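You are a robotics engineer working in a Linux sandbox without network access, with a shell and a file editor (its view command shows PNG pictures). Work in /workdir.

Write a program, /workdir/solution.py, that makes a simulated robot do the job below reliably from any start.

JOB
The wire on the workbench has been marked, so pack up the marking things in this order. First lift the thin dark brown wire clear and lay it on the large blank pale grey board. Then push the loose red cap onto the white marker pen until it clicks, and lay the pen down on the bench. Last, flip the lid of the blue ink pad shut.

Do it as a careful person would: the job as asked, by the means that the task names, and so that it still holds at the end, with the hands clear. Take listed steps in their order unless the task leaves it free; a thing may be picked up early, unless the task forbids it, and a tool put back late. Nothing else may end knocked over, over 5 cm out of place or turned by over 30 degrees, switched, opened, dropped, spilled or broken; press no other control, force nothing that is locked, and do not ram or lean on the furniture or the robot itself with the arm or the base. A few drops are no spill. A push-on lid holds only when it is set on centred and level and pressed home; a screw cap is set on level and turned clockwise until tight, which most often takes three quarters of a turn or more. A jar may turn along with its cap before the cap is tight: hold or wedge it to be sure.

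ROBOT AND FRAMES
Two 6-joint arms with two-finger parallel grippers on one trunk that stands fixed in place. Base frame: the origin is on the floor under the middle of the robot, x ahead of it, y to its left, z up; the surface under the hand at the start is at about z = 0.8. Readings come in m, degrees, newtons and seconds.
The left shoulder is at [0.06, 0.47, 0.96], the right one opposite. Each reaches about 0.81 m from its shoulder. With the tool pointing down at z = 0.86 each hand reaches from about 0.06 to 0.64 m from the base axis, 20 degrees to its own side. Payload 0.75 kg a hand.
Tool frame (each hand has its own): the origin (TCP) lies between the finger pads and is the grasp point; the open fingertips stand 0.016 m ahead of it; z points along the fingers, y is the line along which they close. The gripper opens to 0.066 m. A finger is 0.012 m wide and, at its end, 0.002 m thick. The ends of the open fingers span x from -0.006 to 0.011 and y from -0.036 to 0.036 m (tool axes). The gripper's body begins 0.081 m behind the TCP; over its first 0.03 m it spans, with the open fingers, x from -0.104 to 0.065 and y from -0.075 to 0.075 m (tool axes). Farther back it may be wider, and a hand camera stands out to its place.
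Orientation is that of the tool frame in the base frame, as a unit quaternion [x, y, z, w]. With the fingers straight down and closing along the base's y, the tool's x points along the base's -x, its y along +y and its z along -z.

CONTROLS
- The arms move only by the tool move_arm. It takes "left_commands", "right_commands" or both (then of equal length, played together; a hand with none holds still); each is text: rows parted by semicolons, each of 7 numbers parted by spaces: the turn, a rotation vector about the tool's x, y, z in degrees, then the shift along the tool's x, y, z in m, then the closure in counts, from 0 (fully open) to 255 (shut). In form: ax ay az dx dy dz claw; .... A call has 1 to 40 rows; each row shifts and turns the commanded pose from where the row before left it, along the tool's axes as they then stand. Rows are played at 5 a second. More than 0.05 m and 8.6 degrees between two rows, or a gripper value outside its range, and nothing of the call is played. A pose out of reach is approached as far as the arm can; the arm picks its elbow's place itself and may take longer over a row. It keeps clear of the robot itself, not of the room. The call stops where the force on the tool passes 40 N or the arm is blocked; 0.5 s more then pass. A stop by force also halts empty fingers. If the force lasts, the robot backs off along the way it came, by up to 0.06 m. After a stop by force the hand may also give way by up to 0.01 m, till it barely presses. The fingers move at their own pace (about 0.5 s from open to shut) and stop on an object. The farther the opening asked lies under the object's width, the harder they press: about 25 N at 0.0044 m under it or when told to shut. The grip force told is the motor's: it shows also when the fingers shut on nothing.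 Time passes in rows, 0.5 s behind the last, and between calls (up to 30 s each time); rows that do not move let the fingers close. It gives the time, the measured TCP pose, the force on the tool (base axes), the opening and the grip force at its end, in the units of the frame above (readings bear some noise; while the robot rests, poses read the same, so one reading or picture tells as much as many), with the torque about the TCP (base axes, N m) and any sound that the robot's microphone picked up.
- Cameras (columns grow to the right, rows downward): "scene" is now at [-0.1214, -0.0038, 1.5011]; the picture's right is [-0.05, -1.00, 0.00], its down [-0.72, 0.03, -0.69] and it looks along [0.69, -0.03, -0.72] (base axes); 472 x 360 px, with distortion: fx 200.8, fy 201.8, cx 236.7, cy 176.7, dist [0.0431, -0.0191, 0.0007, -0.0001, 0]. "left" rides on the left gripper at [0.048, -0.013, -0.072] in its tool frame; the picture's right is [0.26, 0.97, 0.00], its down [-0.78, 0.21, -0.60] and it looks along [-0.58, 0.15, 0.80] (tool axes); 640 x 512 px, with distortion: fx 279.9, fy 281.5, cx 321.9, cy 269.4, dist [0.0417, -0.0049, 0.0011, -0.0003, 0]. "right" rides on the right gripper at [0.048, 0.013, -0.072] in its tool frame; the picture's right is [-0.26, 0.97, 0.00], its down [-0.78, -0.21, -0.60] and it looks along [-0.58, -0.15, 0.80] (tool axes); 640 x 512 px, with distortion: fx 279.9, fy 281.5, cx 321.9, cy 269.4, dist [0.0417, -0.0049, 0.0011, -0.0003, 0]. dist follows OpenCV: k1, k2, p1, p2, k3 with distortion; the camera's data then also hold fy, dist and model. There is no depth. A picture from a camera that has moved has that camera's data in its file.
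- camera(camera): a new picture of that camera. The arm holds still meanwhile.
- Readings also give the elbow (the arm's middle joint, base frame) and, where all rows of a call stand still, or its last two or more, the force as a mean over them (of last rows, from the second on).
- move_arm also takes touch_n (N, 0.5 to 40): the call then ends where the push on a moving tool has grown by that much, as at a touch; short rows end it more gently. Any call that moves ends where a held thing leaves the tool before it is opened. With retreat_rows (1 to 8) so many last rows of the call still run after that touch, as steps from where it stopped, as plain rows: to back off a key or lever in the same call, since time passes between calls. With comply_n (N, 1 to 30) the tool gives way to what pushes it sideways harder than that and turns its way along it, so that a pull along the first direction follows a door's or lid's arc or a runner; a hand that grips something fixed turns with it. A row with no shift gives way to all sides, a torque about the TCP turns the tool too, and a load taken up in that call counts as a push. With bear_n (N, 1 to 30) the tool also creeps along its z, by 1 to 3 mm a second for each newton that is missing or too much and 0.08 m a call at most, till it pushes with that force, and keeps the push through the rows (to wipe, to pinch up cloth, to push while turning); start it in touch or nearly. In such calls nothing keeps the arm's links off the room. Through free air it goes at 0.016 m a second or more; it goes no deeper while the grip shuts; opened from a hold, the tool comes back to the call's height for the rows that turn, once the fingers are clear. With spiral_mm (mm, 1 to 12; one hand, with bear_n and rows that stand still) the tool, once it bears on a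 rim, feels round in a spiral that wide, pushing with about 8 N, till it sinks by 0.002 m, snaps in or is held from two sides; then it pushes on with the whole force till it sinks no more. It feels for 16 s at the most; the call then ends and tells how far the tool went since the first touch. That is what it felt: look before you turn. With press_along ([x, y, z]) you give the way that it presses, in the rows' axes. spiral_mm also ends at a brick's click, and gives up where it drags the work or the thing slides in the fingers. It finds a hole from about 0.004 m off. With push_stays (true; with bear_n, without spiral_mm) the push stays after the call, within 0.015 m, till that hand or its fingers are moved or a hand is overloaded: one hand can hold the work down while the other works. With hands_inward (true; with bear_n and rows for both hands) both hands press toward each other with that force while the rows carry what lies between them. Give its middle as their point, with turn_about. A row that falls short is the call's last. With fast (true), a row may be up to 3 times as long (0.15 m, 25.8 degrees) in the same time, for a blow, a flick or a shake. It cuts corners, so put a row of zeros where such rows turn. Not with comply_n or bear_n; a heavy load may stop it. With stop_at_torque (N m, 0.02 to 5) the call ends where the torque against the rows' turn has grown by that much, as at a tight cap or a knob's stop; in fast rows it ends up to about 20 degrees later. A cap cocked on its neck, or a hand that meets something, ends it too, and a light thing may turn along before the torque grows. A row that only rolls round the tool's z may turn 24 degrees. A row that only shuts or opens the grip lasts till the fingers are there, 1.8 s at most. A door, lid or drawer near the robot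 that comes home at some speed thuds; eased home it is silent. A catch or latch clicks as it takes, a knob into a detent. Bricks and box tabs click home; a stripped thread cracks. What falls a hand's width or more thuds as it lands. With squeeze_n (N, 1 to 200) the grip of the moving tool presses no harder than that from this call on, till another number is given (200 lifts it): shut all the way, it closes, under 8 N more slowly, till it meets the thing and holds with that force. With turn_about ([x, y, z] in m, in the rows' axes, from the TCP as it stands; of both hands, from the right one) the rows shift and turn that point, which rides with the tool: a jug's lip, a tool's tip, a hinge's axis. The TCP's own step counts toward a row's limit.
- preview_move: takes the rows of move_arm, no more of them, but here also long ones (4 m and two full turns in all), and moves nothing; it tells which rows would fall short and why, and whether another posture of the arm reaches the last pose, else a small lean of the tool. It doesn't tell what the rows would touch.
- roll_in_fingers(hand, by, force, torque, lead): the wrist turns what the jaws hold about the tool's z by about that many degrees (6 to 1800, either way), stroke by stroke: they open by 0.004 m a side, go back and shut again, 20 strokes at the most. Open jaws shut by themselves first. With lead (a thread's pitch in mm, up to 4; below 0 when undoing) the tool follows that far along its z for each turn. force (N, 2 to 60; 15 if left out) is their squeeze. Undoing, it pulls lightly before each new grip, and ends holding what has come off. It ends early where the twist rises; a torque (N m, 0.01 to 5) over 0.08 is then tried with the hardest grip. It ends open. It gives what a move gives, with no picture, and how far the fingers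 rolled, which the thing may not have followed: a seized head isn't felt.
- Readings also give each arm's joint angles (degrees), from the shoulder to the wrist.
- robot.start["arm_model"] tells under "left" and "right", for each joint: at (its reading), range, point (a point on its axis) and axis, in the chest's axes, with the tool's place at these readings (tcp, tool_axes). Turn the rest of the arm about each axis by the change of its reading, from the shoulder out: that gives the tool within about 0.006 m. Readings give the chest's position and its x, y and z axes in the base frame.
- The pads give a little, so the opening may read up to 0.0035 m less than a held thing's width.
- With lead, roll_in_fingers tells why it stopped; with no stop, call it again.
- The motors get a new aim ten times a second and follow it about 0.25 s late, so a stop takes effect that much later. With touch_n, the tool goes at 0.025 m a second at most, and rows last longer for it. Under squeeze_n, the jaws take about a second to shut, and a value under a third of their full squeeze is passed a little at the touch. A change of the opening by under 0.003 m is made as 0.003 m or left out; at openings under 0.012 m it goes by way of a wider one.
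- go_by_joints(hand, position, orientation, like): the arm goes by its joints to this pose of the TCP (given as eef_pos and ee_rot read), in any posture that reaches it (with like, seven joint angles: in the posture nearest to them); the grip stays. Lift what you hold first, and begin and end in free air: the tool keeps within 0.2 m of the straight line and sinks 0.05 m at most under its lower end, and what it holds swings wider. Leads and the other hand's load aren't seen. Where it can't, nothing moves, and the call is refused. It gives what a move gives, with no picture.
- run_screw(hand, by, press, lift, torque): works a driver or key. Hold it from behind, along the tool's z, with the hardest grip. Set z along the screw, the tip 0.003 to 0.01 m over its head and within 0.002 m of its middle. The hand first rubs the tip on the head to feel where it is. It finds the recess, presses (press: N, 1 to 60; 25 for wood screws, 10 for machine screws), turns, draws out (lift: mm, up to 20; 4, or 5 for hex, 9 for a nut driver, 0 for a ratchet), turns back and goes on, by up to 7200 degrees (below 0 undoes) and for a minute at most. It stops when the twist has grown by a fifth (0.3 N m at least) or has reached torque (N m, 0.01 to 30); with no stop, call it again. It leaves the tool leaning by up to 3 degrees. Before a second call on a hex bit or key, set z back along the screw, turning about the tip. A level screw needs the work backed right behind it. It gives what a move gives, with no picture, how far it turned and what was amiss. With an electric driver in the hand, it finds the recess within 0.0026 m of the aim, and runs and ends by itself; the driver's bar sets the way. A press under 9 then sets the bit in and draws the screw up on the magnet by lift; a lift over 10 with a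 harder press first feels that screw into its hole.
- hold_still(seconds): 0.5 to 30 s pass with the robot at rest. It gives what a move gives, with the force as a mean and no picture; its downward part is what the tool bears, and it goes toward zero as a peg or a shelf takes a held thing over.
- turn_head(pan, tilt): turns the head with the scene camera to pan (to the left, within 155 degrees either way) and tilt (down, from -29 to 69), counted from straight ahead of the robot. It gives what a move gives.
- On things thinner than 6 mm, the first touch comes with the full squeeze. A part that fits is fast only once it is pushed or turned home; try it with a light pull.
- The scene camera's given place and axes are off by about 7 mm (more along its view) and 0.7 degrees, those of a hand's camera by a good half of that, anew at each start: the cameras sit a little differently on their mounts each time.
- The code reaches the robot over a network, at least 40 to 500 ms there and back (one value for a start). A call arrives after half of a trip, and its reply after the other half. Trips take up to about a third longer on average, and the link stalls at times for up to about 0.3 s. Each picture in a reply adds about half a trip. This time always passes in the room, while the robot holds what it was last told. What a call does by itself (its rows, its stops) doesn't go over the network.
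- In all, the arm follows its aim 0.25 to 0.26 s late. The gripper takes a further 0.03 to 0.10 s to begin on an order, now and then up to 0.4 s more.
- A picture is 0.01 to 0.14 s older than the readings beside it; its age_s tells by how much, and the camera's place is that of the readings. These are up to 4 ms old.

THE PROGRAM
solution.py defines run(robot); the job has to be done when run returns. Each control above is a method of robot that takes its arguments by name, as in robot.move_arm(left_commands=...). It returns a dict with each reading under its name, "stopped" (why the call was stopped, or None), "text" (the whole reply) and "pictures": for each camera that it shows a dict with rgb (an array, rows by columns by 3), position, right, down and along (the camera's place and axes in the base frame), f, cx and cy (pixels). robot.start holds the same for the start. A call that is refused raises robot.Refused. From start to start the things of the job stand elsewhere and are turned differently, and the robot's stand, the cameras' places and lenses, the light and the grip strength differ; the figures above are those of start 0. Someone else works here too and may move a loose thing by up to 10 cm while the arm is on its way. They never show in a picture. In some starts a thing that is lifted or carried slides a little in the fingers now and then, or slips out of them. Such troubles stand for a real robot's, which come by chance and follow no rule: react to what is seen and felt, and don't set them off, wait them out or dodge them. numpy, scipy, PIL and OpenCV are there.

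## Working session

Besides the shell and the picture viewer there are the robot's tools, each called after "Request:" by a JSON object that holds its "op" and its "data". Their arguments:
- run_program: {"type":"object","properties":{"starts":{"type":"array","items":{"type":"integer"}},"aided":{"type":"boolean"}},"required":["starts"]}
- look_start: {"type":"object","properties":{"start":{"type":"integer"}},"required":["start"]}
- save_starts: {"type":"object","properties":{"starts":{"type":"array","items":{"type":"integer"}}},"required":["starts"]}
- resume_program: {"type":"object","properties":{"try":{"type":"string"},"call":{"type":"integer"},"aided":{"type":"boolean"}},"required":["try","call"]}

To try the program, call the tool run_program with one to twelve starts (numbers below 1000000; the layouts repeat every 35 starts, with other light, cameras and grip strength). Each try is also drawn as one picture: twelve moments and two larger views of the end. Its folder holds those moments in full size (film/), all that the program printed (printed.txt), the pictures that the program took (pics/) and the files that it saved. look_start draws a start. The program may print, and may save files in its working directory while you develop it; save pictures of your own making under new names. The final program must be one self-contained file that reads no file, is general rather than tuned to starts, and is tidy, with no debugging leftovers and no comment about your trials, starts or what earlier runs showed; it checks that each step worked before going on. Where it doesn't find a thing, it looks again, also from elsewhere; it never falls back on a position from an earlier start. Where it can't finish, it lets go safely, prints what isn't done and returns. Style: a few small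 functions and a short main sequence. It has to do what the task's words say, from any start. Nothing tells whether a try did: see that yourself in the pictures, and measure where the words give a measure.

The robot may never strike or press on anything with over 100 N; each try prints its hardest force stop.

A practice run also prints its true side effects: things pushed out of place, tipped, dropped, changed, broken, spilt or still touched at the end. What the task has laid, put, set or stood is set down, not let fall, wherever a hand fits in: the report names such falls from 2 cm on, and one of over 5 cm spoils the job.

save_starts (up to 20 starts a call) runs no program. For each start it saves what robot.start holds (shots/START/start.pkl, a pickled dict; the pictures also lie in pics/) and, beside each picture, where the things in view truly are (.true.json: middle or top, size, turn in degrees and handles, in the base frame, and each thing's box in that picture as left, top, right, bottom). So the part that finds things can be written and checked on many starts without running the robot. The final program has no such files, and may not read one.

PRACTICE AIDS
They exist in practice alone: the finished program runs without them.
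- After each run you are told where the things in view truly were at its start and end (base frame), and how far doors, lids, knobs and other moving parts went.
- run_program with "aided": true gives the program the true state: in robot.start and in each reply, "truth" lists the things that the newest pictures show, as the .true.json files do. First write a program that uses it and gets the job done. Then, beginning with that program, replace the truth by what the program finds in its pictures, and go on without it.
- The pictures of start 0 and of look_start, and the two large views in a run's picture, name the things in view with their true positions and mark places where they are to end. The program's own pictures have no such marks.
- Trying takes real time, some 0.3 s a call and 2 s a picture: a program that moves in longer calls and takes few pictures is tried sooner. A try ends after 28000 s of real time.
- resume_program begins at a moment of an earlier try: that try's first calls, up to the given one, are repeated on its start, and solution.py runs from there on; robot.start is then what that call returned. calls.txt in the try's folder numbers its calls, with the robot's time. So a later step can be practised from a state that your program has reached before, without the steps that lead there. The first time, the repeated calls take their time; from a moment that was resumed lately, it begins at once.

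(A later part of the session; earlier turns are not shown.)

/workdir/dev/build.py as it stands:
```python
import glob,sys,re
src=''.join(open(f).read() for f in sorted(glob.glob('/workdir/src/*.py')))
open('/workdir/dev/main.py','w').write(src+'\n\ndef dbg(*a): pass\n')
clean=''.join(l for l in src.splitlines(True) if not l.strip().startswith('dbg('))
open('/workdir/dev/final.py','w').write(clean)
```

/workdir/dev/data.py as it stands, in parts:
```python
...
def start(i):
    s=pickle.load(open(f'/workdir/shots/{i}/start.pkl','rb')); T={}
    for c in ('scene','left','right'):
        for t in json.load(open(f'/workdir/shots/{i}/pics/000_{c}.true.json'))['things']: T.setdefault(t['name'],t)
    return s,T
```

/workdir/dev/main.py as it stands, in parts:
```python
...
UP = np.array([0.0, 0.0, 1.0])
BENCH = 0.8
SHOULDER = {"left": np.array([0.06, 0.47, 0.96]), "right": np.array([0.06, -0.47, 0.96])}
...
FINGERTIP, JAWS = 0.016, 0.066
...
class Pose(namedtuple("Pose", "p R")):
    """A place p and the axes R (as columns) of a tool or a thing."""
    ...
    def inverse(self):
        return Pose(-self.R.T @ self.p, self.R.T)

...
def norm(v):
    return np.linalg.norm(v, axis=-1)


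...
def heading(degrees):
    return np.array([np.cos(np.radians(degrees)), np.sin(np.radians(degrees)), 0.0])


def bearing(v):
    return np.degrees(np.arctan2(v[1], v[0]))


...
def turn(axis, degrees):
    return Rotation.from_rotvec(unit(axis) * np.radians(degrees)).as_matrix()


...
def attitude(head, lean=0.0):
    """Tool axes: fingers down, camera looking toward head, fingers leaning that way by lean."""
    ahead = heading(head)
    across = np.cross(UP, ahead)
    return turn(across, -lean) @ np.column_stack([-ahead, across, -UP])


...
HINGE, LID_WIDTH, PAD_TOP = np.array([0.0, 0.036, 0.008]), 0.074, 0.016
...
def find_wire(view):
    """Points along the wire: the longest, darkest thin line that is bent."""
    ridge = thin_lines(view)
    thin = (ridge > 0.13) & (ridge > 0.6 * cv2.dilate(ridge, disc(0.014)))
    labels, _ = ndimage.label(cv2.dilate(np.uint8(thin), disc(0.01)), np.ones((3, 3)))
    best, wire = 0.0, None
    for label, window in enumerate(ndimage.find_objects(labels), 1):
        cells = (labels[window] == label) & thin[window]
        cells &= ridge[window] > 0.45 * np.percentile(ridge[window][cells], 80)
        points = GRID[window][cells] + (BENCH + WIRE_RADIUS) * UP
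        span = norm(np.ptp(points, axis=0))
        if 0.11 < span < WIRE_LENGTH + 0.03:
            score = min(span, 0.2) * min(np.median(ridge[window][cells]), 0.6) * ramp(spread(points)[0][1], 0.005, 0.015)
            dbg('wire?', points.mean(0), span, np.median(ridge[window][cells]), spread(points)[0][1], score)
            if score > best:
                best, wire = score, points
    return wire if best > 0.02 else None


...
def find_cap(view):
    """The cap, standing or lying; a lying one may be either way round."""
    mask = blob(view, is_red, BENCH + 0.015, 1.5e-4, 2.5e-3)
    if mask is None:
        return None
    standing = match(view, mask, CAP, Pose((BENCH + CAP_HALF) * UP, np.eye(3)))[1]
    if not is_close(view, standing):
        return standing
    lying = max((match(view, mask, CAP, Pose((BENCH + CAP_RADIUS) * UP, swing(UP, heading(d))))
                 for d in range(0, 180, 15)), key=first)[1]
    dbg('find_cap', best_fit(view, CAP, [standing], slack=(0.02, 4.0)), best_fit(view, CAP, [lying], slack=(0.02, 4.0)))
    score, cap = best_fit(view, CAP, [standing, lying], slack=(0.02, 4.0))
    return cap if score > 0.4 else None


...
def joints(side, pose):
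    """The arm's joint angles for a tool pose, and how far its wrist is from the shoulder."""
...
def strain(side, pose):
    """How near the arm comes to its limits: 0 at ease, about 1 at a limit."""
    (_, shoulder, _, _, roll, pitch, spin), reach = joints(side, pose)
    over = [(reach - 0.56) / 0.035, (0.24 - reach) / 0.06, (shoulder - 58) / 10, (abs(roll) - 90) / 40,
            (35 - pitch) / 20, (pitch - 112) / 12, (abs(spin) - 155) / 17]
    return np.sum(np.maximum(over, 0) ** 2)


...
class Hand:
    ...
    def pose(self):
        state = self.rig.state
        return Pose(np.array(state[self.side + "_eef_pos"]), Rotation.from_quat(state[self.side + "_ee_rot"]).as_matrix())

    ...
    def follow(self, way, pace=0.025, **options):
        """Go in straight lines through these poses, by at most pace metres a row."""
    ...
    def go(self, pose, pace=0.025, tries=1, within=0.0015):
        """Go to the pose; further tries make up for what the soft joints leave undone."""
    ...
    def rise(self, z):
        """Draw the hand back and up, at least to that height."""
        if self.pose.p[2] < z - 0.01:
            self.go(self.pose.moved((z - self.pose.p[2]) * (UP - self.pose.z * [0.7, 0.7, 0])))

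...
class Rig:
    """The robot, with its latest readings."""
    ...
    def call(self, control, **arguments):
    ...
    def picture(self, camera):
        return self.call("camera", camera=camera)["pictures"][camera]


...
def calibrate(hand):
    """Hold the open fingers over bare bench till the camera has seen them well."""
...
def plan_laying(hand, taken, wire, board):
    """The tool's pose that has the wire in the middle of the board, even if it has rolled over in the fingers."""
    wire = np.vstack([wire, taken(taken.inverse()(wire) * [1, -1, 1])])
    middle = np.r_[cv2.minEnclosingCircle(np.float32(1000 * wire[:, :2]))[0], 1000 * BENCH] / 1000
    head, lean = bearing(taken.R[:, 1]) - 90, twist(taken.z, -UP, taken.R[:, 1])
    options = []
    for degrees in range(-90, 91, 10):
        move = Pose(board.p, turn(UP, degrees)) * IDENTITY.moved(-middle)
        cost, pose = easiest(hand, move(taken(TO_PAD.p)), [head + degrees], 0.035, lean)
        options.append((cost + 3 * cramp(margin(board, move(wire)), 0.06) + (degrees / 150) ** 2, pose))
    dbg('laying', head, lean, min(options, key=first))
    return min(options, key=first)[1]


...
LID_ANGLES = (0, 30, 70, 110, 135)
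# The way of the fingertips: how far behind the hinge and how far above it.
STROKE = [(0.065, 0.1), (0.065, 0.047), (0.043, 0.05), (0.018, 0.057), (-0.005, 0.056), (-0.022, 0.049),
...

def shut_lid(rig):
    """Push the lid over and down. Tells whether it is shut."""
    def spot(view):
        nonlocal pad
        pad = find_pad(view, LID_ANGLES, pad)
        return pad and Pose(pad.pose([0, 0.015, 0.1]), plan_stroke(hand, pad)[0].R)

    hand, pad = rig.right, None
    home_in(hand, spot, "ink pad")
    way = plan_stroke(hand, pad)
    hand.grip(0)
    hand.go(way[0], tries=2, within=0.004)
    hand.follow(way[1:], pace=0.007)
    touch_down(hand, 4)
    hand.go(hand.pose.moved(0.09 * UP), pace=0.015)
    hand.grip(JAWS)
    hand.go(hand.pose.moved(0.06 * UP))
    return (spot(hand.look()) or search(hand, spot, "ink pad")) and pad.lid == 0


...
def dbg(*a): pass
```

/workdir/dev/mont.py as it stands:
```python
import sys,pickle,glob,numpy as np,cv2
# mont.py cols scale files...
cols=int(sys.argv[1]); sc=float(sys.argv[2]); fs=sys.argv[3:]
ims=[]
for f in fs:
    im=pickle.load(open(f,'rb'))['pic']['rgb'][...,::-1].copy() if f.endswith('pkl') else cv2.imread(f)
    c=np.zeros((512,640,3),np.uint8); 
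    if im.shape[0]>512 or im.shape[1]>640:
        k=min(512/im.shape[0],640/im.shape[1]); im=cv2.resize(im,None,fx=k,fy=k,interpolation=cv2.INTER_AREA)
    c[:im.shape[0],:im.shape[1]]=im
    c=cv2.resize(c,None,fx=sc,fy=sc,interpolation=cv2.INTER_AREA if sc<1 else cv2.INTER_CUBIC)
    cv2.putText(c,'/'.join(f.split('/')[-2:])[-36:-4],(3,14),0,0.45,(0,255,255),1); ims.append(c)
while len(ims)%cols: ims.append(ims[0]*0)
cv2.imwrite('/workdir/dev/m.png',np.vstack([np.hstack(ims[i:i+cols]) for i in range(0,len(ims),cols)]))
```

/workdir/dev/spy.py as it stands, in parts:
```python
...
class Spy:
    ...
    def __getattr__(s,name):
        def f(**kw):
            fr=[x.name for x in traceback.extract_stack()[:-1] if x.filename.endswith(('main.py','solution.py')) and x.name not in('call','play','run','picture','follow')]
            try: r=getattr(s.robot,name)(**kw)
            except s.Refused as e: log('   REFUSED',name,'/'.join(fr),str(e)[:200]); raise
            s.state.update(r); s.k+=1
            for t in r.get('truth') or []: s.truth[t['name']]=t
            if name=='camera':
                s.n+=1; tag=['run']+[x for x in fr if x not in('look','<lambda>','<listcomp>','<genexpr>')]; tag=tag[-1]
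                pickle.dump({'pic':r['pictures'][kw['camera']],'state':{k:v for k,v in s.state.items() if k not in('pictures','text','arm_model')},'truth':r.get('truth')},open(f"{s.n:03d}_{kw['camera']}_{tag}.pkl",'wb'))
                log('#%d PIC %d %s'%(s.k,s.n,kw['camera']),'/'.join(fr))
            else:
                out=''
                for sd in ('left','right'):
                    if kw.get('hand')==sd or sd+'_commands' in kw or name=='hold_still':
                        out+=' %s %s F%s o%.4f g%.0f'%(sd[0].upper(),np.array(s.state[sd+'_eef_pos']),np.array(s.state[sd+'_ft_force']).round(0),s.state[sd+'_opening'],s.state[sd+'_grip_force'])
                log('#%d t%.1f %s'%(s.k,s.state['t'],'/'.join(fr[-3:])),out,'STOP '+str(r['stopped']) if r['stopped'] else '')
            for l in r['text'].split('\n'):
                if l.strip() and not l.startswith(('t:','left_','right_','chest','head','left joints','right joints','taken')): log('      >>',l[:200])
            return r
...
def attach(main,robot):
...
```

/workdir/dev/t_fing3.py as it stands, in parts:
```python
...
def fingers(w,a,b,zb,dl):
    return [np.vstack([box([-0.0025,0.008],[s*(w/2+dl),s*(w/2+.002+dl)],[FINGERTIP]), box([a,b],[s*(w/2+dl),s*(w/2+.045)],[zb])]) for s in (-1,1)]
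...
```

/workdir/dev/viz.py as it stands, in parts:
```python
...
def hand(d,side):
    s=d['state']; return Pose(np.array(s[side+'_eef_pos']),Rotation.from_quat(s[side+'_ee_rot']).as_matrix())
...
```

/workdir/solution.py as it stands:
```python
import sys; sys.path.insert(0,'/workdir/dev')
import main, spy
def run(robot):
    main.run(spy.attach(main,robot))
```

```bash
cd /workdir/runs/014_start1; grep -n "shut_lid\|find_pad\|stroke" log.txt | sed -n '/shut_lid/,$p' | cut -c1-330 | head -40
```

```text
209:#116 t141.3 shut_lid/home_in/grip  R [ 0.2815 -0.5004  1.0157] F[11.  0.  4.] o0.0657 g0 
210:#117 PIC 29 scene attempt/shut_lid/home_in/search/overview
211:    * find_pad 0.8494 [p[ 0.5624 -0.2608  0.8   ] z[0. 0. 1.]] -30.0000 110 {'centre': [0.553, -0.264, 0.807], 'yaw': -33.0, 'tilt': 0} {'centre': [0.583, -0.218, 0.84], 'now': 110.1}
212:    * find_pad 0.8494 [p[ 0.5624 -0.2608  0.8   ] z[0. 0. 1.]] -30.0000 110 {'centre': [0.553, -0.264, 0.807], 'yaw': -33.0, 'tilt': 0} {'centre': [0.583, -0.218, 0.84], 'now': 110.1}
213:    * stroke 0.6138 [p[ 0.6078 -0.1754  0.923 ] z[ 0.316  0.131 -0.94 ]] [np.float64(28.964672508840334), np.float64(44.99385332837912), 0.0, np.float64(48.605944383100336), np.float64(-2.365982762875843), np.float64(66.53135238093898), np.float64(59.526878318733786)]
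214:#118 t144.0 shut_lid/home_in/travel  R [ 0.5049 -0.2547  1.0072] F[-14.  -7.  -4.] o0.0657 g0 
215:#119 PIC 30 right attempt/shut_lid/home_in/look
216:    * find_pad 0.9419 [p[ 0.5594 -0.2623  0.8   ] z[0. 0. 1.]] -30.0000 110 {'centre': [0.553, -0.264, 0.807], 'yaw': -33.0, 'tilt': 0} {'centre': [0.583, -0.218, 0.84], 'now': 110.1}
217:    * stroke 0.5417 [p[ 0.6048 -0.177   0.923 ] z[ 0.316  0.131 -0.94 ]] [np.float64(28.980766874358874), np.float64(43.97551972987566), 0.0, np.float64(50.48533691179642), np.float64(-2.3978386922912835), np.float64(65.6728234544863), np.float64(59.58599663815117)]
219:#120 t146.3 shut_lid/home_in/go  R [ 0.5536 -0.2526  0.9406] F[-17.  -8.  -1.] o0.0657 g0 
220:#121 PIC 31 right attempt/shut_lid/home_in/look
221:    * find_pad 0.9104 [p[ 0.5527 -0.2617  0.8   ] z[0. 0. 1.]] -34.0000 110 {'centre': [0.553, -0.264, 0.807], 'yaw': -33.0, 'tilt': 0} {'centre': [0.583, -0.218, 0.84], 'now': 110.1}
222:    * stroke 0.5088 [p[ 0.6042 -0.1801  0.923 ] z[ 0.315  0.133 -0.94 ]] [np.float64(28.683775174730705), np.float64(43.35816189539271), 0.0, np.float64(51.62006321574411), np.float64(-2.1717512076028913), np.float64(65.13081753136369), np.float64(63.251668224221234)]
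224:    * stroke 0.5088 [p[ 0.6042 -0.1801  0.923 ] z[ 0.315  0.133 -0.94 ]] [np.float64(28.683775174730705), np.float64(43.35816189539271), 0.0, np.float64(51.62006321574411), np.float64(-2.1717512076028913), np.float64(65.13081753136369), np.float64(63.251668224221234)]
225:#122 t148.7 attempt/shut_lid/grip  R [ 0.5562 -0.2521  0.9412] F[-16.  -6.  -3.] o0.0000 g25 
226:#123 t150.1 attempt/shut_lid/go  R [ 0.6051 -0.1825  0.9217] F[-23. -13.  -4.] o0.0000 g25 
227:#124 t156.4 attempt/shut_lid  R [ 0.5404 -0.2684  0.8333] F[17.  7. -4.] o0.0000 g26 
228:#125 t158.2 shut_lid/touch_down/press  R [ 0.5452 -0.2669  0.8334] F[5. 2. 5.] o0.0000 g26 
229:#126 t158.9 shut_lid/touch_down/go  R [ 0.5451 -0.2669  0.833 ] F[2. 2. 4.] o0.0000 g26 
230:#127 t160.7 attempt/shut_lid/go  R [ 0.5401 -0.269   0.8997] F[-2. -0. -9.] o0.0000 g26 
231:#128 t161.9 attempt/shut_lid/grip  R [ 0.5402 -0.2688  0.9017] F[ 8.  5. -4.] o0.0657 g0 
232:#129 t163.0 attempt/shut_lid/go  R [ 0.5396 -0.2692  0.959 ] F[-2.  0. -9.] o0.0657 g0 
233:#130 PIC 32 right attempt/shut_lid/look
234:    * find_pad 0.9370 [p[ 0.4869 -0.372   0.8   ] z[0. 0. 1.]] -30.0000 135 {'centre': [0.476, -0.375, 0.807], 'yaw': -32.0, 'tilt': 0} {'centre': [0.513, -0.315, 0.822], 'now': 148.4}
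235:    * stroke 0.0000 [p[ 0.5374 -0.2845  0.924 ] z[ 0.  0. -1.]] [np.float64(21.23063052829206), np.float64(33.78400079489079), 0.0, np.float64(66.20877811763631), np.float64(5.519027589663747e-16), np.float64(80.00722108749311), np.float64(51.23063052859211)]
236:#131 t164.6 shut_lid/home_in/grip  R [ 0.5396 -0.269   0.9603] F[-0.  1. -8.] o0.0657 g0 
238:#133 PIC 33 scene attempt/shut_lid/home_in/search/overview
239:    * find_pad 0.6967 [p[ 0.4789 -0.3595  0.8   ] z[0. 0. 1.]] -40.0000 110 {'centre': [0.476, -0.375, 0.807], 'yaw': -32.0, 'tilt': 0} {'centre': [0.513, -0.315, 0.822], 'now': 148.4}
240:    * find_pad 0.8812 [p[ 0.4843 -0.3712  0.8   ] z[0. 0. 1.]] -26.0000 135 {'centre': [0.476, -0.375, 0.807], 'yaw': -32.0, 'tilt': 0} {'centre': [0.513, -0.315, 0.822], 'now': 148.4}
241:    * stroke 0.0000 [p[ 0.5286 -0.2804  0.924 ] z[ 0.  0. -1.]] [np.float64(22.031519703051607), np.float64(32.311306618796195), 0.0, np.float64(68.74944997384873), np.float64(-1.220377609339605e-15), np.float64(78.93924340737748), np.float64(48.03151970335566)]
242:#134 t168.4 shut_lid/home_in/travel  R [ 0.466  -0.3484  1.0141] F[-16.  -5.  -6.] o0.0657 g0 
243:#135 PIC 34 right attempt/shut_lid/home_in/look
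244:    * find_pad 0.9381 [p[ 0.4817 -0.3744  0.8   ] z[0. 0. 1.]] -30.0000 135 {'centre': [0.476, -0.375, 0.807], 'yaw': -32.0, 'tilt': 0} {'centre': [0.513, -0.315, 0.822], 'now': 148.4}
245:    * stroke 0.0000 [p[ 0.5322 -0.2869  0.924 ] z[ 0.  0. -1.]] [np.float64(21.19736012396634), np.float64(32.513472634347195), 0.0, np.float64(68.40212407335991), np.float64(6.02278545362428e-16), np.float64(79.084403292315), np.float64(51.19736012426639)]
247:#136 t170.6 shut_lid/home_in/go  R [ 0.4927 -0.3588  0.9454] F[3. 1. 5.] o0.0657 g0 
248:#137 t171.3 shut_lid/home_in/go  R [ 0.4887 -0.3602  0.9358] F[7. 3. 5.] o0.0657 g0 
249:#138 PIC 35 right attempt/shut_lid/home_in/look
250:    * find_pad 0.8713 [p[ 0.4792 -0.374   0.8   ] z[0. 0. 1.]] -24.0000 135 {'centre': [0.476, -0.375, 0.807], 'yaw': -32.0, 'tilt': 0} {'centre': [0.513, -0.315, 0.822], 'now': 148.4}
251:    * stroke 0.0000 [p[ 0.5203 -0.2817  0.924 ] z[ 0.  0. -1.]] [np.float64(22.248025937418767), np.float64(30.56633238877215), 0.0, np.float64(71.7278543406023), np.float64(-6.772394949515237e-16), np.float64(77.70581327065052), np.float64(46.248025937724805)]
253:    * stroke 0.0000 [p[ 0.5203 -0.2817  0.924 ] z[ 0.  0. -1.]] [np.float64(22.248025937418767), np.float64(30.56633238877215), 0.0, np.float64(71.7278543406023), np.float64(-6.772394949515237e-16), np.float64(77.70581327065052), np.float64(46.248025937724805)]
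```

```bash
cd /workdir/runs/014_start1; sed -n '1,/shut_lid/p' log.txt | grep -v "find_pad\|wire?\|PIC\|steer\|expect\|left only\|feel" | cut -c1-170 | head -130
```

```text
#1 t1.2   
#2 t2.6 calibrate/travel  R [ 0.3308 -0.201   0.9695] F[3. 2. 6.] o0.0660 g0 
    * mount right [[0.5308]] [0.0026 0.0028 0.0128]
#4 t4.5 park/travel  R [ 0.2828 -0.4993  1.0163] F[12. -1.  3.] o0.0660 g0 
#5 t6.3 calibrate/travel  L [0.3293 0.1984 0.9578] F[ 11. -14.   1.] o0.0660 g0 
    * mount left [[0.561]] [ 0.0014 -0.0015 -0.0012]
#7 t8.2 park/travel  L [0.2827 0.4996 1.0166] F[12.  1.  4.] o0.0660 g0 
#9 t10.1 take_wire/home_in/grip  L [0.2817 0.4997 1.0163] F[13.  0.  3.] o0.0660 g0 
    * wire [ 0.53   -0.0315  0.803 ] {'centre': [0.524, -0.032, 0.803]}
#11 t12.7 take_wire/home_in/travel  L [0.433  0.0332 0.9496] F[-11.  16.  -1.] o0.0660 g0 
#12 t13.6 home_in/travel/go  L [0.439  0.0227 0.9324] F[ 4. -3.  6.] o0.0660 g0 
    * track 0.5977 [-0.004 -0.018  0.   ]
    * wire [ 0.526  -0.0495  0.803 ] {'centre': [0.524, -0.032, 0.803]}
    * home_in wire 0.1200 [p[ 0.5207 -0.0326  0.8188] z[ 0.469 -0.331 -0.819]] [p[ 0.5087 -0.0444  0.8188] z[ 0.453 -0.352 -0.819]]
#14 t16.0 take_wire/home_in/go  L [ 0.4822 -0.0255  0.8512] F[-16.  20.   1.] o0.0660 g0 
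#15 t16.8 take_wire/home_in/go  L [ 0.4859 -0.0274  0.8565] F[-14.  16.   2.] o0.0660 g0 
    * track 0.5186 [-0.002  0.004  0.   ]
    * wire [ 0.524  -0.0455  0.803 ] {'centre': [0.524, -0.032, 0.803]}
    * home_in wire 0.0400 [p[ 0.5087 -0.0444  0.8188] z[ 0.453 -0.352 -0.819]] [p[ 0.5097 -0.0431  0.8188] z[ 0.458 -0.345 -0.819]]
#17 t18.6 move_wire/take_wire/grip  L [ 0.4865 -0.0275  0.8572] F[-12.  14.   1.] o0.0351 g0 
#18 t19.9 move_wire/take_wire/go  L [ 0.5049 -0.0399  0.8278] F[-19.  23.   2.] o0.0351 g0 
#19 t21.7 take_wire/touch_down/press  L [ 0.5072 -0.042   0.8205] F[-6.  7.  7.] o0.0351 g0 
#20 t23.4 take_wire/touch_down/press  L [ 0.5074 -0.0422  0.8205] F[-6.  5.  9.] o0.0351 g0 
#21 t24.2 take_wire/touch_down/go  L [ 0.5074 -0.0423  0.8205] F[-7.  8.  6.] o0.0351 g0 
#22 t25.1 take_wire/take/grip  L [ 0.5111 -0.0386  0.8203] F[-7. 12.  5.] o0.0033 g32 
#23 t28.9 attempt/move_wire/take_wire  L [0.4935 0.0035 0.9179] F[-3.  2. -9.] o0.0033 g33 
    * laying -36.5619 35.6443 (np.float64(0.3460086304337898), Pose(p=array([0.3891, 0.2514, 0.8233]), R=array([[-0.7516, -0.3978,  0.5263],
       [-0.3258,  0.9175,  0.2281],
       [-0.5736, -0.    , -0.8192]])))
#24 t31.8 attempt/move_wire/go  L [0.3914 0.2468 0.9527] F[  9. -12.  -2.] o0.0033 g33 
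    * board [p[0.418 0.264 0.803] z[0. 0. 1.]] [p[0.404 0.26  0.803] z[0. 0. 1.]] {'centre': [0.41, 0.256, 0.801], 'yaw': -159.0, 'tilt': 0}
#26 t35.4 attempt/move_wire/go  L [0.3912 0.2517 0.8463] F[ 2. -5.  5.] o0.0033 g33 
#27 t36.2 attempt/move_wire/go  L [0.3894 0.2539 0.834 ] F[0. 2. 3.] o0.0033 g33 
#28 t37.9 move_wire/touch_down/press  L [0.3888 0.254  0.8276] F[-1. -0.  5.] o0.0033 g33 
#29 t39.7 move_wire/touch_down/press  L [0.3889 0.2539 0.8217] F[-0.  0.  5.] o0.0033 g33 
#30 t41.5 move_wire/touch_down/press  L [0.3894 0.2537 0.8212] F[ 0. -1.  6.] o0.0033 g33 
#31 t42.3 move_wire/touch_down/go  L [0.3894 0.2536 0.8212] F[-0. -1.  3.] o0.0033 g33 
#32 t43.3 move_wire/let_go/grip  L [0.3896 0.2536 0.8214] F[ 5. -5.  3.] o0.0123 g0 
#33 t44.6 attempt/move_wire/grip  L [0.39   0.2534 0.8217] F[-2.  3. -1.] o0.0354 g0 
#34 t46.2 attempt/move_wire/go  L [0.3838 0.2587 0.8669] F[ -1.   4. -10.] o0.0354 g0 
#35 t47.8 travel/rise/go  L [0.3525 0.2423 0.9598] F[  0.   2. -10.] o0.0354 g0 
#36 t49.8 overview/park/travel  L [0.2825 0.5003 1.0167] F[13.  0.  4.] o0.0354 g0 
    * laid 0.0239 {'centre': [0.403, 0.258, 0.806]}
#39 t52.1 take_cap/home_in/grip  L [0.2814 0.5005 1.0158] F[10. -0.  3.] o0.0660 g0 
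    * cap [p[ 0.3336 -0.047   0.82  ] z[0. 0. 1.]] {'centre': [0.33, -0.05, 0.82], 'yaw': -90.0, 'tilt': 0}
#41 t54.3 take_cap/home_in/travel  L [0.3489 0.0108 0.9511] F[-14.  19.  -4.] o0.0660 g0 
    * find_cap (np.float64(1.108006440103054), Pose(p=array([ 0.3298, -0.0622,  0.8101]), R=array([[ 0.9997,  0.0003, -0.0254],
       [-0.0006,  0.9999, -0.0101],
       [ 0.0254,  0.0101,  0.9996]]))) (np.float64(0.7938775525105243), Pose(p=array([ 0.3268, -0.0766,  0.791 ]), R=array([[ 0.9321, -0.2444,  0.2673],
       [-0.2531,  0.0882,  0.9634],
       [-0.2591, -0.9656,  0.0203]])))
    * cap [p[ 0.3298 -0.0622  0.8101] z[-0.025 -0.01   1.   ]] {'centre': [0.33, -0.05, 0.82], 'yaw': -90.0, 'tilt': 0}
    * home_in cap 0.1200 [p[ 0.3332 -0.0484  0.8284] z[-0.076 -0.247 -0.966]] [p[ 0.3296 -0.0636  0.8185] z[-0.014 -0.258 -0.966]]
#43 t56.1 take_cap/home_in/go  L [ 0.3302 -0.0537  0.8598] F[-13.  22.   1.] o0.0660 g0 
    * find_cap (np.float64(1.1306175589561462), Pose(p=array([ 0.3279, -0.0617,  0.8134]), R=array([[ 0.9995, -0.0056, -0.0305],
       [ 0.004 ,  0.9987, -0.051 ],
       [ 0.0308,  0.0508,  0.9982]]))) (np.float64(0.6444444459345605), Pose(p=array([ 0.3276, -0.0714,  0.8027]), R=array([[ 0.9976,  0.0016,  0.0687],
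       [-0.0687,  0.0134,  0.9975],
       [ 0.0007, -0.9999,  0.0135]])))
    * cap [p[ 0.3279 -0.0617  0.8134] z[-0.031 -0.051  0.998]] {'centre': [0.33, -0.05, 0.82], 'yaw': -90.0, 'tilt': 0}
    * home_in cap 0.0400 [p[ 0.3296 -0.0636  0.8185] z[-0.014 -0.258 -0.966]] [p[ 0.3276 -0.0634  0.8218] z[-0.015 -0.258 -0.966]]
#45 t57.8 bring_together/take_cap/go  L [ 0.3282 -0.0648  0.8232] F[-6. 14.  3.] o0.0660 g0 
#46 t58.6 bring_together/take_cap/go  L [ 0.3267 -0.0649  0.8204] F[-10.  16.   2.] o0.0660 g0 
#47 t59.5 bring_together/take_cap/go  L [ 0.3271 -0.0649  0.8203] F[-4.  6.  2.] o0.0660 g0 
#48 t60.3 bring_together/take_cap/go  L [ 0.3268 -0.0626  0.8197] F[-10.  16.  -0.] o0.0660 g0 
#49 t61.4 take_cap/take/grip  L [ 0.3278 -0.062   0.8192] F[-10.  18.   0.] o0.0162 g33 
#50 t62.6 bring_together/take_cap/go  L [ 0.3249 -0.0586  0.8573] F[ -3.   4. -10.] o0.0162 g33 
#51 t65.0 cap_pen/bring_together/go  L [0.4213 0.116  0.8959] F[ 16. -14.  -2.] o0.0162 g33 
#53 t65.8 take_pen/home_in/grip  R [ 0.2792 -0.4999  1.0163] F[ 1.  0. -1.] o0.0660 g0 
    * pen [p[ 0.302  -0.178   0.8091] z[-1. -0.  0.]] {'centre': [0.299, -0.18, 0.809], 'yaw': -90.0, 'tilt': 90}
#55 t69.3 take_pen/home_in/travel  R [ 0.3227 -0.1822  0.9555] F[ -8. -11.  -2.] o0.0660 g0 
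#56 t70.0 home_in/travel/go  R [ 0.3274 -0.1741  0.9421] F[2. 2. 6.] o0.0660 g0 
    * find_pen 1.2777 0.7567
    * pen [p[ 0.303  -0.1754  0.8055] z[-0.999 -0.043 -0.02 ]] {'centre': [0.299, -0.18, 0.809], 'yaw': -90.0, 'tilt': 90}
    * home_in pen 0.1200 [p[ 0.3   -0.178  0.818] z[ 0.  0. -1.]] [p[ 0.301  -0.1755  0.818 ] z[ 0.  0. -1.]]
#58 t72.5 take_pen/home_in/go  R [ 0.3034 -0.1749  0.8585] F[2. 2. 6.] o0.0660 g0 
    * find_pen 1.2663 1.1000
    * pen [p[ 0.3001 -0.1753  0.8081] z[-0.998 -0.048 -0.03 ]] {'centre': [0.299, -0.18, 0.809], 'yaw': -90.0, 'tilt': 90}
    * home_in pen 0.0400 [p[ 0.301  -0.1755  0.818 ] z[ 0.  0. -1.]] [p[ 0.2981 -0.1753  0.818 ] z[ 0.  0. -1.]]
#60 t74.6 bring_together/take_pen/grip  R [ 0.3028 -0.1755  0.856 ] F[-3. -4.  2.] o0.0399 g0 
#61 t75.8 bring_together/take_pen/go  R [ 0.2979 -0.1746  0.828 ] F[3. 2. 6.] o0.0399 g0 
#62 t76.5 bring_together/take_pen/go  R [ 0.2976 -0.1744  0.8263] F[2. 3. 6.] o0.0399 g0 
#63 t78.3 take_pen/touch_down/press  R [ 0.2971 -0.1746  0.82  ] F[2. 2. 5.] o0.0399 g0 
#64 t80.0 take_pen/touch_down/press  R [ 0.2974 -0.1744  0.816 ] F[1. 2. 9.] o0.0399 g0 
#65 t81.8 take_pen/touch_down/press  R [ 0.2974 -0.1745  0.816 ] F[1. 2. 8.] o0.0399 g0 
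#66 t82.6 take_pen/touch_down/go  R [ 0.2974 -0.1745  0.816 ] F[1. 1. 3.] o0.0399 g0 
#67 t83.5 take_pen/take/grip  R [ 0.2967 -0.1751  0.8159] F[-0. -0.  2.] o0.0168 g33 
#68 t84.7 bring_together/take_pen/go  R [ 0.2926 -0.1801  0.8615] F[-1. -2. -9.] o0.0168 g33 
    * meeting 2.3857 [p[0.38   0.0249 0.9343] z[-0.049  0.897 -0.44 ]] [p[0.3688 0.0551 0.9794] z[ 0.514 -0.342 -0.786]] [  44.   31.    0.   92.   86.   43. -125.] [ 59.
#70 t88.0 bring_together/rise/go  L [0.4204 0.1332 0.9727] F[-2.  1. -9.] o0.0162 g34 
#71 t89.4 travel/rise/go  R [ 0.2945 -0.1785  0.9571] F[-0. -1. -9.] o0.0168 g33 
#72 t91.7 cap_pen/bring_together/travel  R [0.3783 0.0255 0.9603] F[1. 0. 5.] o0.0168 g33 
#73 t92.7 cap_pen/bring_together/go  R [0.3808 0.0253 0.9351] F[3. 1. 4.] o0.0168 g33 
#74 t95.2 cap_pen/bring_together/travel  L [0.3468 0.0956 1.051 ] F[ 10. -13.   3.] o0.0162 g32 
#75 t96.0 bring_together/travel/go  L [0.3435 0.0983 1.0661] F[  9. -12.   4.] o0.0162 g33 
#76 t97.0 cap_pen/bring_together/go  L [0.3523 0.0848 1.0461] F[ 2. -2.  8.] o0.0162 g33 
    * both [[0.72, 0.56], [0.6, 0.59]] [p[-0.0084 -0.0008 -0.1323] z[-0.022 -0.038  0.999]]
    * line_up [ -5.3 -10.5   2. ] 51.0000 tilt 2.5073
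#79 t99.1 attempt/cap_pen/line_up  L [0.3629 0.0663 1.0201] F[-7. 12. -2.] o0.0162 g33 
    * both [[0.77, 0.57], [0.69, 0.59]] [p[-0.0066  0.0004 -0.0979] z[ 0.025 -0.042  0.999]]
    * line_up [-3.  -4.5  0.8] 17.0000 tilt 2.7818
#82 t101.5 attempt/cap_pen/line_up  L [0.3676 0.0656 1.0276] F[-5.  9. -2.] o0.0162 g33 
    * both [[0.82, 0.57], [0.76, 0.58]] [p[ 0.0023  0.0013 -0.1044] z[-0.005 -0.008  1.   ]]
    * line_up [ 0.7  1.8 -0.2] 23.4000 tilt 0.5475
    * both [[0.8, 0.53], [0.42, 0.57]] [p[-0.0004  0.0001 -0.089 ] z[0.005 0.003 1.   ]]
    * line_up [ 0.3 -0.1 -0.1] 8.0000 tilt 0.3442
    * slide_on [ 0.1  0.3 -0. ] -4.9000
#91 t107.0 cap_pen/slide_on/go  L [0.3737 0.053  0.9995] F[-8. 11. -0.] o0.0162 g33 
    * slide_on [ 0.6  0.2 -0.2] -7.7000
#92 t108.0 cap_pen/slide_on/go  L [0.3745 0.0505 0.9944] F[-6. 11. -2.] o0.0162 g33 
    * slide_on [-0.3 -0.4  0.1] -11.8000
#93 t108.9 cap_pen/slide_on/go  L [0.3749 0.0492 0.9889] F[-7. 13. -2.] o0.0162 g33 
    * slide_on [-0.6 -2.   0.2] -17.1000
#94 t111.1 cap_pen/push_home/press  L [0.3831 0.039  0.9736] F[-8. 17.  6.] o0.0162 g33 
      >> heard: snap
    * push 8 -26.2000 heard: snap
#95 t112.0 cap_pen/let_go/grip  L [0.3811 0.0365 0.967 ] F[-8. 12. -1.] o0.0450 g0 
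#96 t114.0 attempt/cap_pen/go  L [0.3726 0.0527 0.9985] F[ 10. -16.   0.] o0.0450 g0 
#97 t116.0 overview/park/travel  L [0.2827 0.5001 1.0158] F[13.  0.  4.] o0.0450 g0 
#100 t117.7 travel/rise/go  R [0.3829 0.0022 0.9494] F[13. 13. -5.] o0.0168 g33 
#101 t120.0 attempt/lay_pen/travel  R [ 0.3237 -0.1746  0.9459] F[12. 13.  2.] o0.0168 g32 
#102 t121.0 lay_pen/travel/go  R [ 0.3268 -0.176   0.9216] F[ 8. 10.  2.] o0.0168 g33 
#103 t123.1 attempt/lay_pen/go  R [ 0.327  -0.174   0.8381] F[2. 3. 5.] o0.0168 g33 
#104 t123.9 attempt/lay_pen/go  R [ 0.3252 -0.1757  0.8307] F[3. 3. 6.] o0.0168 g33 
#105 t125.6 lay_pen/touch_down/press  R [ 0.3252 -0.1757  0.8251] F[3. 3. 5.] o0.0168 g33 
#106 t127.4 lay_pen/touch_down/press  R [ 0.3252 -0.176   0.8191] F[2. 3. 5.] o0.0168 g33 
#107 t129.2 lay_pen/touch_down/press  R [ 0.3256 -0.1754  0.8162] F[0. 0. 8.] o0.0168 g33 
#108 t130.9 lay_pen/touch_down/press  R [ 0.3256 -0.1754  0.8159] F[0. 2. 9.] o0.0168 g33 
#109 t131.7 lay_pen/touch_down/go  R [ 0.3256 -0.1754  0.8159] F[1. 1. 5.] o0.0168 g33 
#110 t132.6 lay_pen/let_go/grip  R [ 0.3253 -0.1756  0.8159] F[0. 0. 5.] o0.0237 g0 
```

```bash
cd /workdir/dev; python3 - <<'E'
from viz import *; from data import *
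out=[]
for i in range(35):
    s,T=start(i); P=Pose(np.r_[T['ink pad']['centre'][:2],BENCH],turn(UP,T['ink pad']['yaw']))
    b=P(HINGE+[0,.06,.04]); d=b-SHOULDER['right']; rel=(bearing(-P.R[:,1])-bearing(d)+180)%360-180
    out.append('%d:%.2f/%d'%(i,norm(d[:2]),rel))
print(' '.join(out))
E
python3 mont.py 4 0.5 ../runs/014_start1/031* ../runs/014_start1/032*  $(ls ../runs/014_start1/film/* | sed -n '6,7p'); ls ../runs/014_start1/film/
```

```text
0:0.47/-129 1:0.62/-150 2:0.57/-63 3:0.62/-135 4:0.49/-70 5:0.47/-14 6:0.39/47 7:0.54/-69 8:0.43/-15 9:0.39/-11 10:0.47/-25 11:0.55/-95 12:0.61/-150 13:0.62/148 14:0.57/166 15:0.47/-51 16:0.29/17 17:0.48/-66 18:0.60/-141 19:0.55/173 20:0.42/61 21:0.42/-14 22:0.51/-51 23:0.31/32 24:0.62/-163 25:0.58/158 26:0.34/-33 27:0.41/61 28:0.52/94 29:0.41/-22 30:0.49/65 31:0.54/-91 32:0.33/71 33:0.63/141 34:0.48/-124
00_0s.png
01_16s.png
02_38s.png
03_51s.png
04_66s.png
05_89s.png
06_114s.png
07_139s.png
08_158s.png
09_194s.png
10_238s.png
11_279s.png
```

```bash
cd /workdir; python3 - <<'E'
p='src/h_lid.py'; s=open(p).read()
a=s.index("# The way of the fingertips"); b=s.index("def shut_lid")
s=s[:a]+'''# The way of the fingertips, behind and above the hinge. It climbs, since the lid's edge clings to the fingers and must rise.
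STROKE = [(0.085, 0.1), (0.085, 0.027), (0.07, 0.032), (0.055, 0.038), (0.04, 0.044), (0.025, 0.051), (0.01, 0.056),
          (-0.005, 0.058), (-0.022, 0.051), (-0.036, 0.038), (-0.045, 0.022)]


def plan_stroke(hand, pad):
    """The tool's poses that push the lid over with the upright flank of the shut fingers."""
    tips = pad.pose(HINGE + np.array([(0, behind, up) for behind, up in STROKE]))
    across = heading(bearing(pad.pose.p - SHOULDER[hand.side]) + 90)
    options = []
    for skew in 0, -12, 12, -24, 24, 180, 168, 192:
        for lean in range(0, 45, 3):
            axes = turn(across, -lean) @ attitude(bearing(-pad.pose.R[:, 1]) + skew)
            way = [Pose(tip - FINGERTIP * axes[:, 2], axes) for tip in tips]
            cost = sum(strain(hand.side, way[k]) for k in (1, 4, -1)) + (lean / 20) ** 2
            options.append((cost + (np.sin(np.radians(skew)) / 0.5) ** 2 + 0.5 * (skew > 90), way))
    dbg('stroke', min(options, key=first)[0], min(options, key=first)[1][1], np.round(joints(hand.side, min(options, key=first)[1][1])[0]))
    return min(options, key=first)[1]


'''+s[b:]
s=s.replace('''    hand.follow(way[1:], pace=0.007)
''','''    for pose in way[1:]:
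        hand.go(pose, pace=0.007)
        dbg(pad.pose.inverse()(hand.pose(FINGERTIP * UP)) - HINGE, rig.picture("scene") is None, '@ink pad', '@ink pad lid')
''')
open(p,'w').write(s)
for p in ('src/c_find.py',):
    s=open(p).read()
    s=''.join(l for l in s.splitlines(True) if "dbg('find_cap'" not in l and "dbg('wire?'" not in l)
    open(p,'w').write(s)
p='src/f_wire.py'; s=open(p).read()
s=s.replace("dbg('laying', head, lean, min(options, key=first))","dbg('laying', head, lean, *min(options, key=first))")
open(p,'w').write(s)
open('solution.py','w').write('''import sys; sys.path.insert(0,'/workdir/dev')
import main, spy
from main import *
def run(robot):
    rig=Rig(spy.attach(main,robot))
    rig.call("turn_head", pan=0, tilt=48); calibrate(rig.right)
    print(shut_lid(rig))
''')
E
python3 dev/build.py
```

```text
(no output)
```

Request:
{"op": "run_program", "data": {"starts": [1,9,11], "aided": true}}

```text
start 1: the program ran to its end; ended at 43 s after 43 calls; force stops 0; side effects: none; picture: runs/015_start1/film.png
truly, at the start (base frame, m): brown wire middle [0.524, -0.032, 0.803]; blank backing board middle [0.41, 0.256, 0.801], turned -159.0 degrees; marker pen middle [0.299, -0.18, 0.809], turned -90.0 degrees; ink pad lid middle [0.583, -0.218, 0.84], turned to 110.1 degrees (shut 0.0, open 179.0); marker cap middle [0.33, -0.05, 0.82], turned -90.0 degrees; staple gun middle [0.426, -0.466, 0.811], turned -73.0 degrees; staple gun lever middle [0.382, -0.468, 0.811], turned to -0.0 degrees (shut 0.0, open 26.0); staple magazine middle [0.462, -0.486, 0.811], slid to 0.0003 (shut 0.0, open 0.09); board offcut middle [0.493, -0.483, 0.801], turned -90.0 degrees; magazine catch middle [0.456, -0.529, 0.811], turned to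 -0.0 degrees (shut 0.0, open 28.0); ink pad middle [0.553, -0.264, 0.807], turned -33.0 degrees; board offcut middle [0.419, -0.593, 0.776], turned -90.0 degrees; packing tape roll middle [0.411, -0.638, 0.799], turned -90.0 degrees; moulding chip middle [0.458, -0.625, 0.777], turned -90.0 degrees; staple box middle [0.563, -0.618, 0.789], turned 179.0 degrees; moulding length middle [0.665, -0.549, 0.782], turned -1.0 degrees
truly, at the end (base frame, m): brown wire middle [0.524, -0.032, 0.803]; blank backing board middle [0.41, 0.256, 0.801], turned -159.0 degrees; marker pen middle [0.299, -0.18, 0.809], turned -90.0 degrees; ink pad lid middle [0.552, -0.266, 0.814], turned to -0.0 degrees (shut 0.0, open 179.0); ink pad middle [0.552, -0.266, 0.807], turned -32.0 degrees; staple gun middle [0.426, -0.466, 0.811], turned -73.0 degrees; board offcut middle [0.493, -0.483, 0.801], turned -90.0 degrees; staple magazine middle [0.462, -0.486, 0.811], slid to 0.0003 (shut 0.0, open 0.09); staple gun lever middle [0.382, -0.468, 0.811], turned to -0.0 degrees (shut 0.0, open 26.0); magazine catch middle [0.456, -0.529, 0.811], turned to -0.0 degrees (shut 0.0, open 28.0); moulding length middle [0.665, -0.549, 0.782], turned -1.0 degrees; marker cap middle [0.33, -0.05, 0.82], turned -90.0 degrees; staple box middle [0.563, -0.618, 0.789], turned 179.0 degrees; board offcut middle [0.419, -0.593, 0.776], turned -90.0 degrees; moulding chip middle [0.458, -0.625, 0.777], turned -90.0 degrees; packing tape roll middle [0.411, -0.638, 0.799], turned -90.0 degrees
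truly, parts that move: ink pad lid turns from 0 (shut) to 179 (open) degrees: 110.1 at the start, -0 to 110.1 on the way, -0 at the end; staple gun lever turns from 0 (shut) to 26 (open) degrees: -0 at the start, -0 to -0 on the way, -0 at the end; staple magazine slides from 0 (shut) to 90 (open) mm: 0.3 at the start, 0.3 to 0.3 on the way, 0.3 at the end; magazine catch turns from 0 (shut) to 28 (open) degrees: -0 at the start, -0 to -0 on the way, -0 at the end
True

start 9: the program ran to its end; ended at 48 s after 44 calls; force stops 0; side effects: none; picture: runs/015_start9/film.png
truly, at the start (base frame, m): brown wire middle [0.524, -0.032, 0.803]; blank backing board middle [0.582, 0.289, 0.801], turned 67.0 degrees; marker pen middle [0.299, -0.18, 0.809], turned -90.0 degrees; ink pad lid middle [0.435, -0.253, 0.84], turned to 110.1 degrees (shut 0.0, open 179.0); marker cap middle [0.33, -0.05, 0.82], turned -90.0 degrees; ink pad middle [0.486, -0.234, 0.807], turned 110.0 degrees; staple gun middle [0.426, -0.466, 0.811], turned -73.0 degrees; staple gun lever middle [0.382, -0.468, 0.811], turned to -0.0 degrees (shut 0.0, open 26.0); staple magazine middle [0.462, -0.486, 0.811], slid to 0.0003 (shut 0.0, open 0.09); board offcut middle [0.493, -0.483, 0.801], turned -90.0 degrees; magazine catch middle [0.456, -0.529, 0.811], turned to -0.0 degrees (shut 0.0, open 28.0); board offcut middle [0.419, -0.593, 0.776], turned -90.0 degrees
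truly, at the end (base frame, m): brown wire middle [0.524, -0.032, 0.803]; blank backing board middle [0.582, 0.289, 0.801], turned 67.0 degrees; marker pen middle [0.299, -0.18, 0.809], turned -90.0 degrees; ink pad lid middle [0.486, -0.235, 0.814], turned to -0.0 degrees (shut 0.0, open 179.0); ink pad middle [0.486, -0.235, 0.807], turned 110.0 degrees; staple gun middle [0.426, -0.466, 0.811], turned -73.0 degrees; marker cap middle [0.33, -0.05, 0.82], turned -90.0 degrees; staple magazine middle [0.462, -0.486, 0.811], slid to 0.0003 (shut 0.0, open 0.09); board offcut middle [0.493, -0.483, 0.801], turned -90.0 degrees; staple gun lever middle [0.382, -0.468, 0.811], turned to -0.0 degrees (shut 0.0, open 26.0); magazine catch middle [0.456, -0.529, 0.811], turned to -0.0 degrees (shut 0.0, open 28.0); moulding length middle [0.665, -0.549, 0.782], turned -1.0 degrees; board offcut middle [0.419, -0.593, 0.776], turned -90.0 degrees; staple box middle [0.563, -0.618, 0.789], turned 179.0 degrees; packing tape roll middle [0.411, -0.638, 0.799], turned -90.0 degrees
truly, parts that move: ink pad lid turns from 0 (shut) to 179 (open) degrees: 110.1 at the start, -0 to 110.1 on the way, -0 at the end; staple gun lever turns from 0 (shut) to 26 (open) degrees: -0 at the start, -0 to -0 on the way, -0 at the end; staple magazine slides from 0 (shut) to 90 (open) mm: 0.3 at the start, 0.3 to 0.3 on the way, 0.3 at the end; magazine catch turns from 0 (shut) to 28 (open) degrees: -0 at the start, -0 to -0 on the way, -0 at the end
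True

start 11: the program ran to its end; ended at 51 s after 44 calls; force stops 0; side effects: none; picture: runs/015_start11/film.png
truly, at the start (base frame, m): brown wire middle [0.524, 0.018, 0.803]; blank backing board middle [0.582, 0.382, 0.801], turned 94.0 degrees; marker pen middle [0.299, -0.13, 0.809], turned -90.0 degrees; ink pad lid middle [0.547, -0.224, 0.84], turned to 110.1 degrees (shut 0.0, open 179.0); marker cap middle [0.33, 0.0, 0.82], turned -90.0 degrees; staple gun middle [0.426, -0.416, 0.811], turned -73.0 degrees; staple gun lever middle [0.382, -0.418, 0.811], turned to -0.0 degrees (shut 0.0, open 26.0); ink pad middle [0.571, -0.273, 0.807], turned 26.0 degrees; staple magazine middle [0.462, -0.436, 0.811], slid to 0.0003 (shut 0.0, open 0.09); magazine catch middle [0.456, -0.479, 0.811], turned to -0.0 degrees (shut 0.0, open 28.0); board offcut middle [0.419, -0.543, 0.776], turned -90.0 degrees
truly, at the end (base frame, m): brown wire middle [0.524, 0.018, 0.803]; blank backing board middle [0.582, 0.382, 0.801], turned 94.0 degrees; marker pen middle [0.299, -0.13, 0.809], turned -90.0 degrees; ink pad lid middle [0.572, -0.275, 0.814], turned to -0.0 degrees (shut 0.0, open 179.0); ink pad middle [0.572, -0.275, 0.807], turned 26.0 degrees; staple gun middle [0.426, -0.416, 0.811], turned -73.0 degrees; staple magazine middle [0.462, -0.436, 0.811], slid to 0.0003 (shut 0.0, open 0.09); staple gun lever middle [0.382, -0.418, 0.811], turned to -0.0 degrees (shut 0.0, open 26.0); moulding length middle [0.665, -0.499, 0.782], turned -1.0 degrees; staple box middle [0.563, -0.568, 0.789], turned 179.0 degrees; packing tape roll middle [0.411, -0.588, 0.799], turned -90.0 degrees; marker cap middle [0.33, 0.0,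 0.82], turned -90.0 degrees
truly, parts that move: ink pad lid turns from 0 (shut) to 179 (open) degrees: 110.1 at the start, -0 to 110.1 on the way, -0 at the end; staple gun lever turns from 0 (shut) to 26 (open) degrees: -0 at the start, -0 to -0 on the way, -0 at the end; staple magazine slides from 0 (shut) to 90 (open) mm: 0.3 at the start, 0.3 to 0.3 on the way, 0.3 at the end; magazine catch turns from 0 (shut) to 28 (open) degrees: -0 at the start, -0 to -0 on the way, -0 at the end
True
```

```bash
cd /workdir/runs; for r in 015_*; do echo $r; grep "stroke" $r/log.txt | tail -2 | head -1; grep "False" $r/log.txt | sed "s/{'centre': //g; s/'tilt': 0}.*'now'//; s/False//"; grep "heard\|STOP" $r/log.txt; done
```

```text
015_start1
    * stroke 1.0302 [p[ 0.6102 -0.1589  0.8502] z[ 0.286  0.118 -0.951]] [ 30.  53.   0.  47.  -3.  62. 149.]
    * [0.0017 0.0884 0.0405]  [0.553, -0.264, 0.807], 'yaw': -33.0, : 110.1}
    * [-0.0045  0.0679  0.0059]  [0.553, -0.265, 0.807], 'yaw': -32.0, : 106.5}
    * [0.0004 0.0533 0.0375]  [0.553, -0.266, 0.807], 'yaw': -32.0, : 101.9}
    * [-0.0005  0.0413  0.0438]  [0.553, -0.266, 0.807], 'yaw': -32.0, : 98.9}
    * [0.0013 0.0239 0.0526]  [0.552, -0.266, 0.807], 'yaw': -32.0, : 89.2}
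    * [-0.0013  0.0111  0.0562]  [0.552, -0.266, 0.807], 'yaw': -32.0, : 80.9}
    * [ 0.0001 -0.0061  0.0586]  [0.552, -0.266, 0.807], 'yaw': -32.0, : 70.3}
    * [-0.0001 -0.0208  0.0517]  [0.552, -0.266, 0.807], 'yaw': -32.0, : 57.3}
    * [ 0.0007 -0.0361  0.0389]  [0.552, -0.266, 0.807], 'yaw': -32.0, : 35.8}
    * [ 0.0007 -0.0441  0.0259]  [0.552, -0.266, 0.807], 'yaw': -32.0, : 18.5}
      >> heard: thud
015_start11
    * stroke 0.0000 [p[ 0.5087 -0.169   0.851 ] z[ 0.  0. -1.]] [34. 44.  0. 62.  0. 74. 96.]
    * [0.0026 0.0874 0.0289]  [0.571, -0.273, 0.807], 'yaw': 26.0, : 110.1}
    * [-0.0017  0.0705  0.0218]  [0.571, -0.273, 0.807], 'yaw': 26.0, : 110.1}
    * [-0.003   0.0549  0.0239]  [0.571, -0.273, 0.807], 'yaw': 26.0, : 110.1}
    * [-0.0035  0.041   0.0408]  [0.571, -0.273, 0.807], 'yaw': 26.0, : 110.1}
    * [-0.0003  0.0245  0.0506]  [0.573, -0.274, 0.807], 'yaw': 26.0, : 100.0}
    * [0.001  0.0104 0.0565]  [0.573, -0.274, 0.807], 'yaw': 26.0, : 90.1}
    * [ 0.0004 -0.0046  0.0616]  [0.573, -0.274, 0.807], 'yaw': 26.0, : 78.8}
    * [ 0.0013 -0.0212  0.0626]  [0.573, -0.274, 0.807], 'yaw': 26.0, : 65.5}
    * [ 0.0039 -0.0364  0.0481]  [0.573, -0.274, 0.807], 'yaw': 26.0, : 46.5}
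    * [ 0.0018 -0.0459  0.0233]  [0.573, -0.274, 0.807], 'yaw': 26.0, : 18.5}
      >> heard: thud
015_start9
    * stroke 0.0000 [p[ 0.367  -0.2677  0.851 ] z[ 0.  0. -1.]] [ 33.  14.   0. 114.  -0.  52.  15.]
    * [0.0018 0.0811 0.0414]  [0.486, -0.234, 0.807], 'yaw': 110.0, : 110.1}
    * [-0.0004  0.0735  0.0287]  [0.486, -0.234, 0.807], 'yaw': 110.0, : 110.1}
    * [-0.0002  0.057   0.0362]  [0.486, -0.234, 0.807], 'yaw': 110.0, : 110.1}
    * [0.0002 0.0392 0.0449]  [0.487, -0.234, 0.807], 'yaw': 110.0, : 108.5}
    * [-0.0005  0.0254  0.0513]  [0.487, -0.234, 0.807], 'yaw': 110.0, : 98.0}
    * [0.0008 0.0101 0.0545]  [0.487, -0.234, 0.807], 'yaw': 110.0, : 86.6}
    * [ 0.0002 -0.006   0.0592]  [0.488, -0.234, 0.807], 'yaw': 110.0, : 75.3}
    * [-0.0003 -0.0213  0.0515]  [0.488, -0.234, 0.807], 'yaw': 110.0, : 58.6}
    * [-0.0003 -0.0355  0.037 ]  [0.488, -0.234, 0.807], 'yaw': 110.0, : 36.1}
    * [ 0.0004 -0.0451  0.022 ]  [0.488, -0.234, 0.807], 'yaw': 110.0, : 15.8}
      >> heard: thud
```

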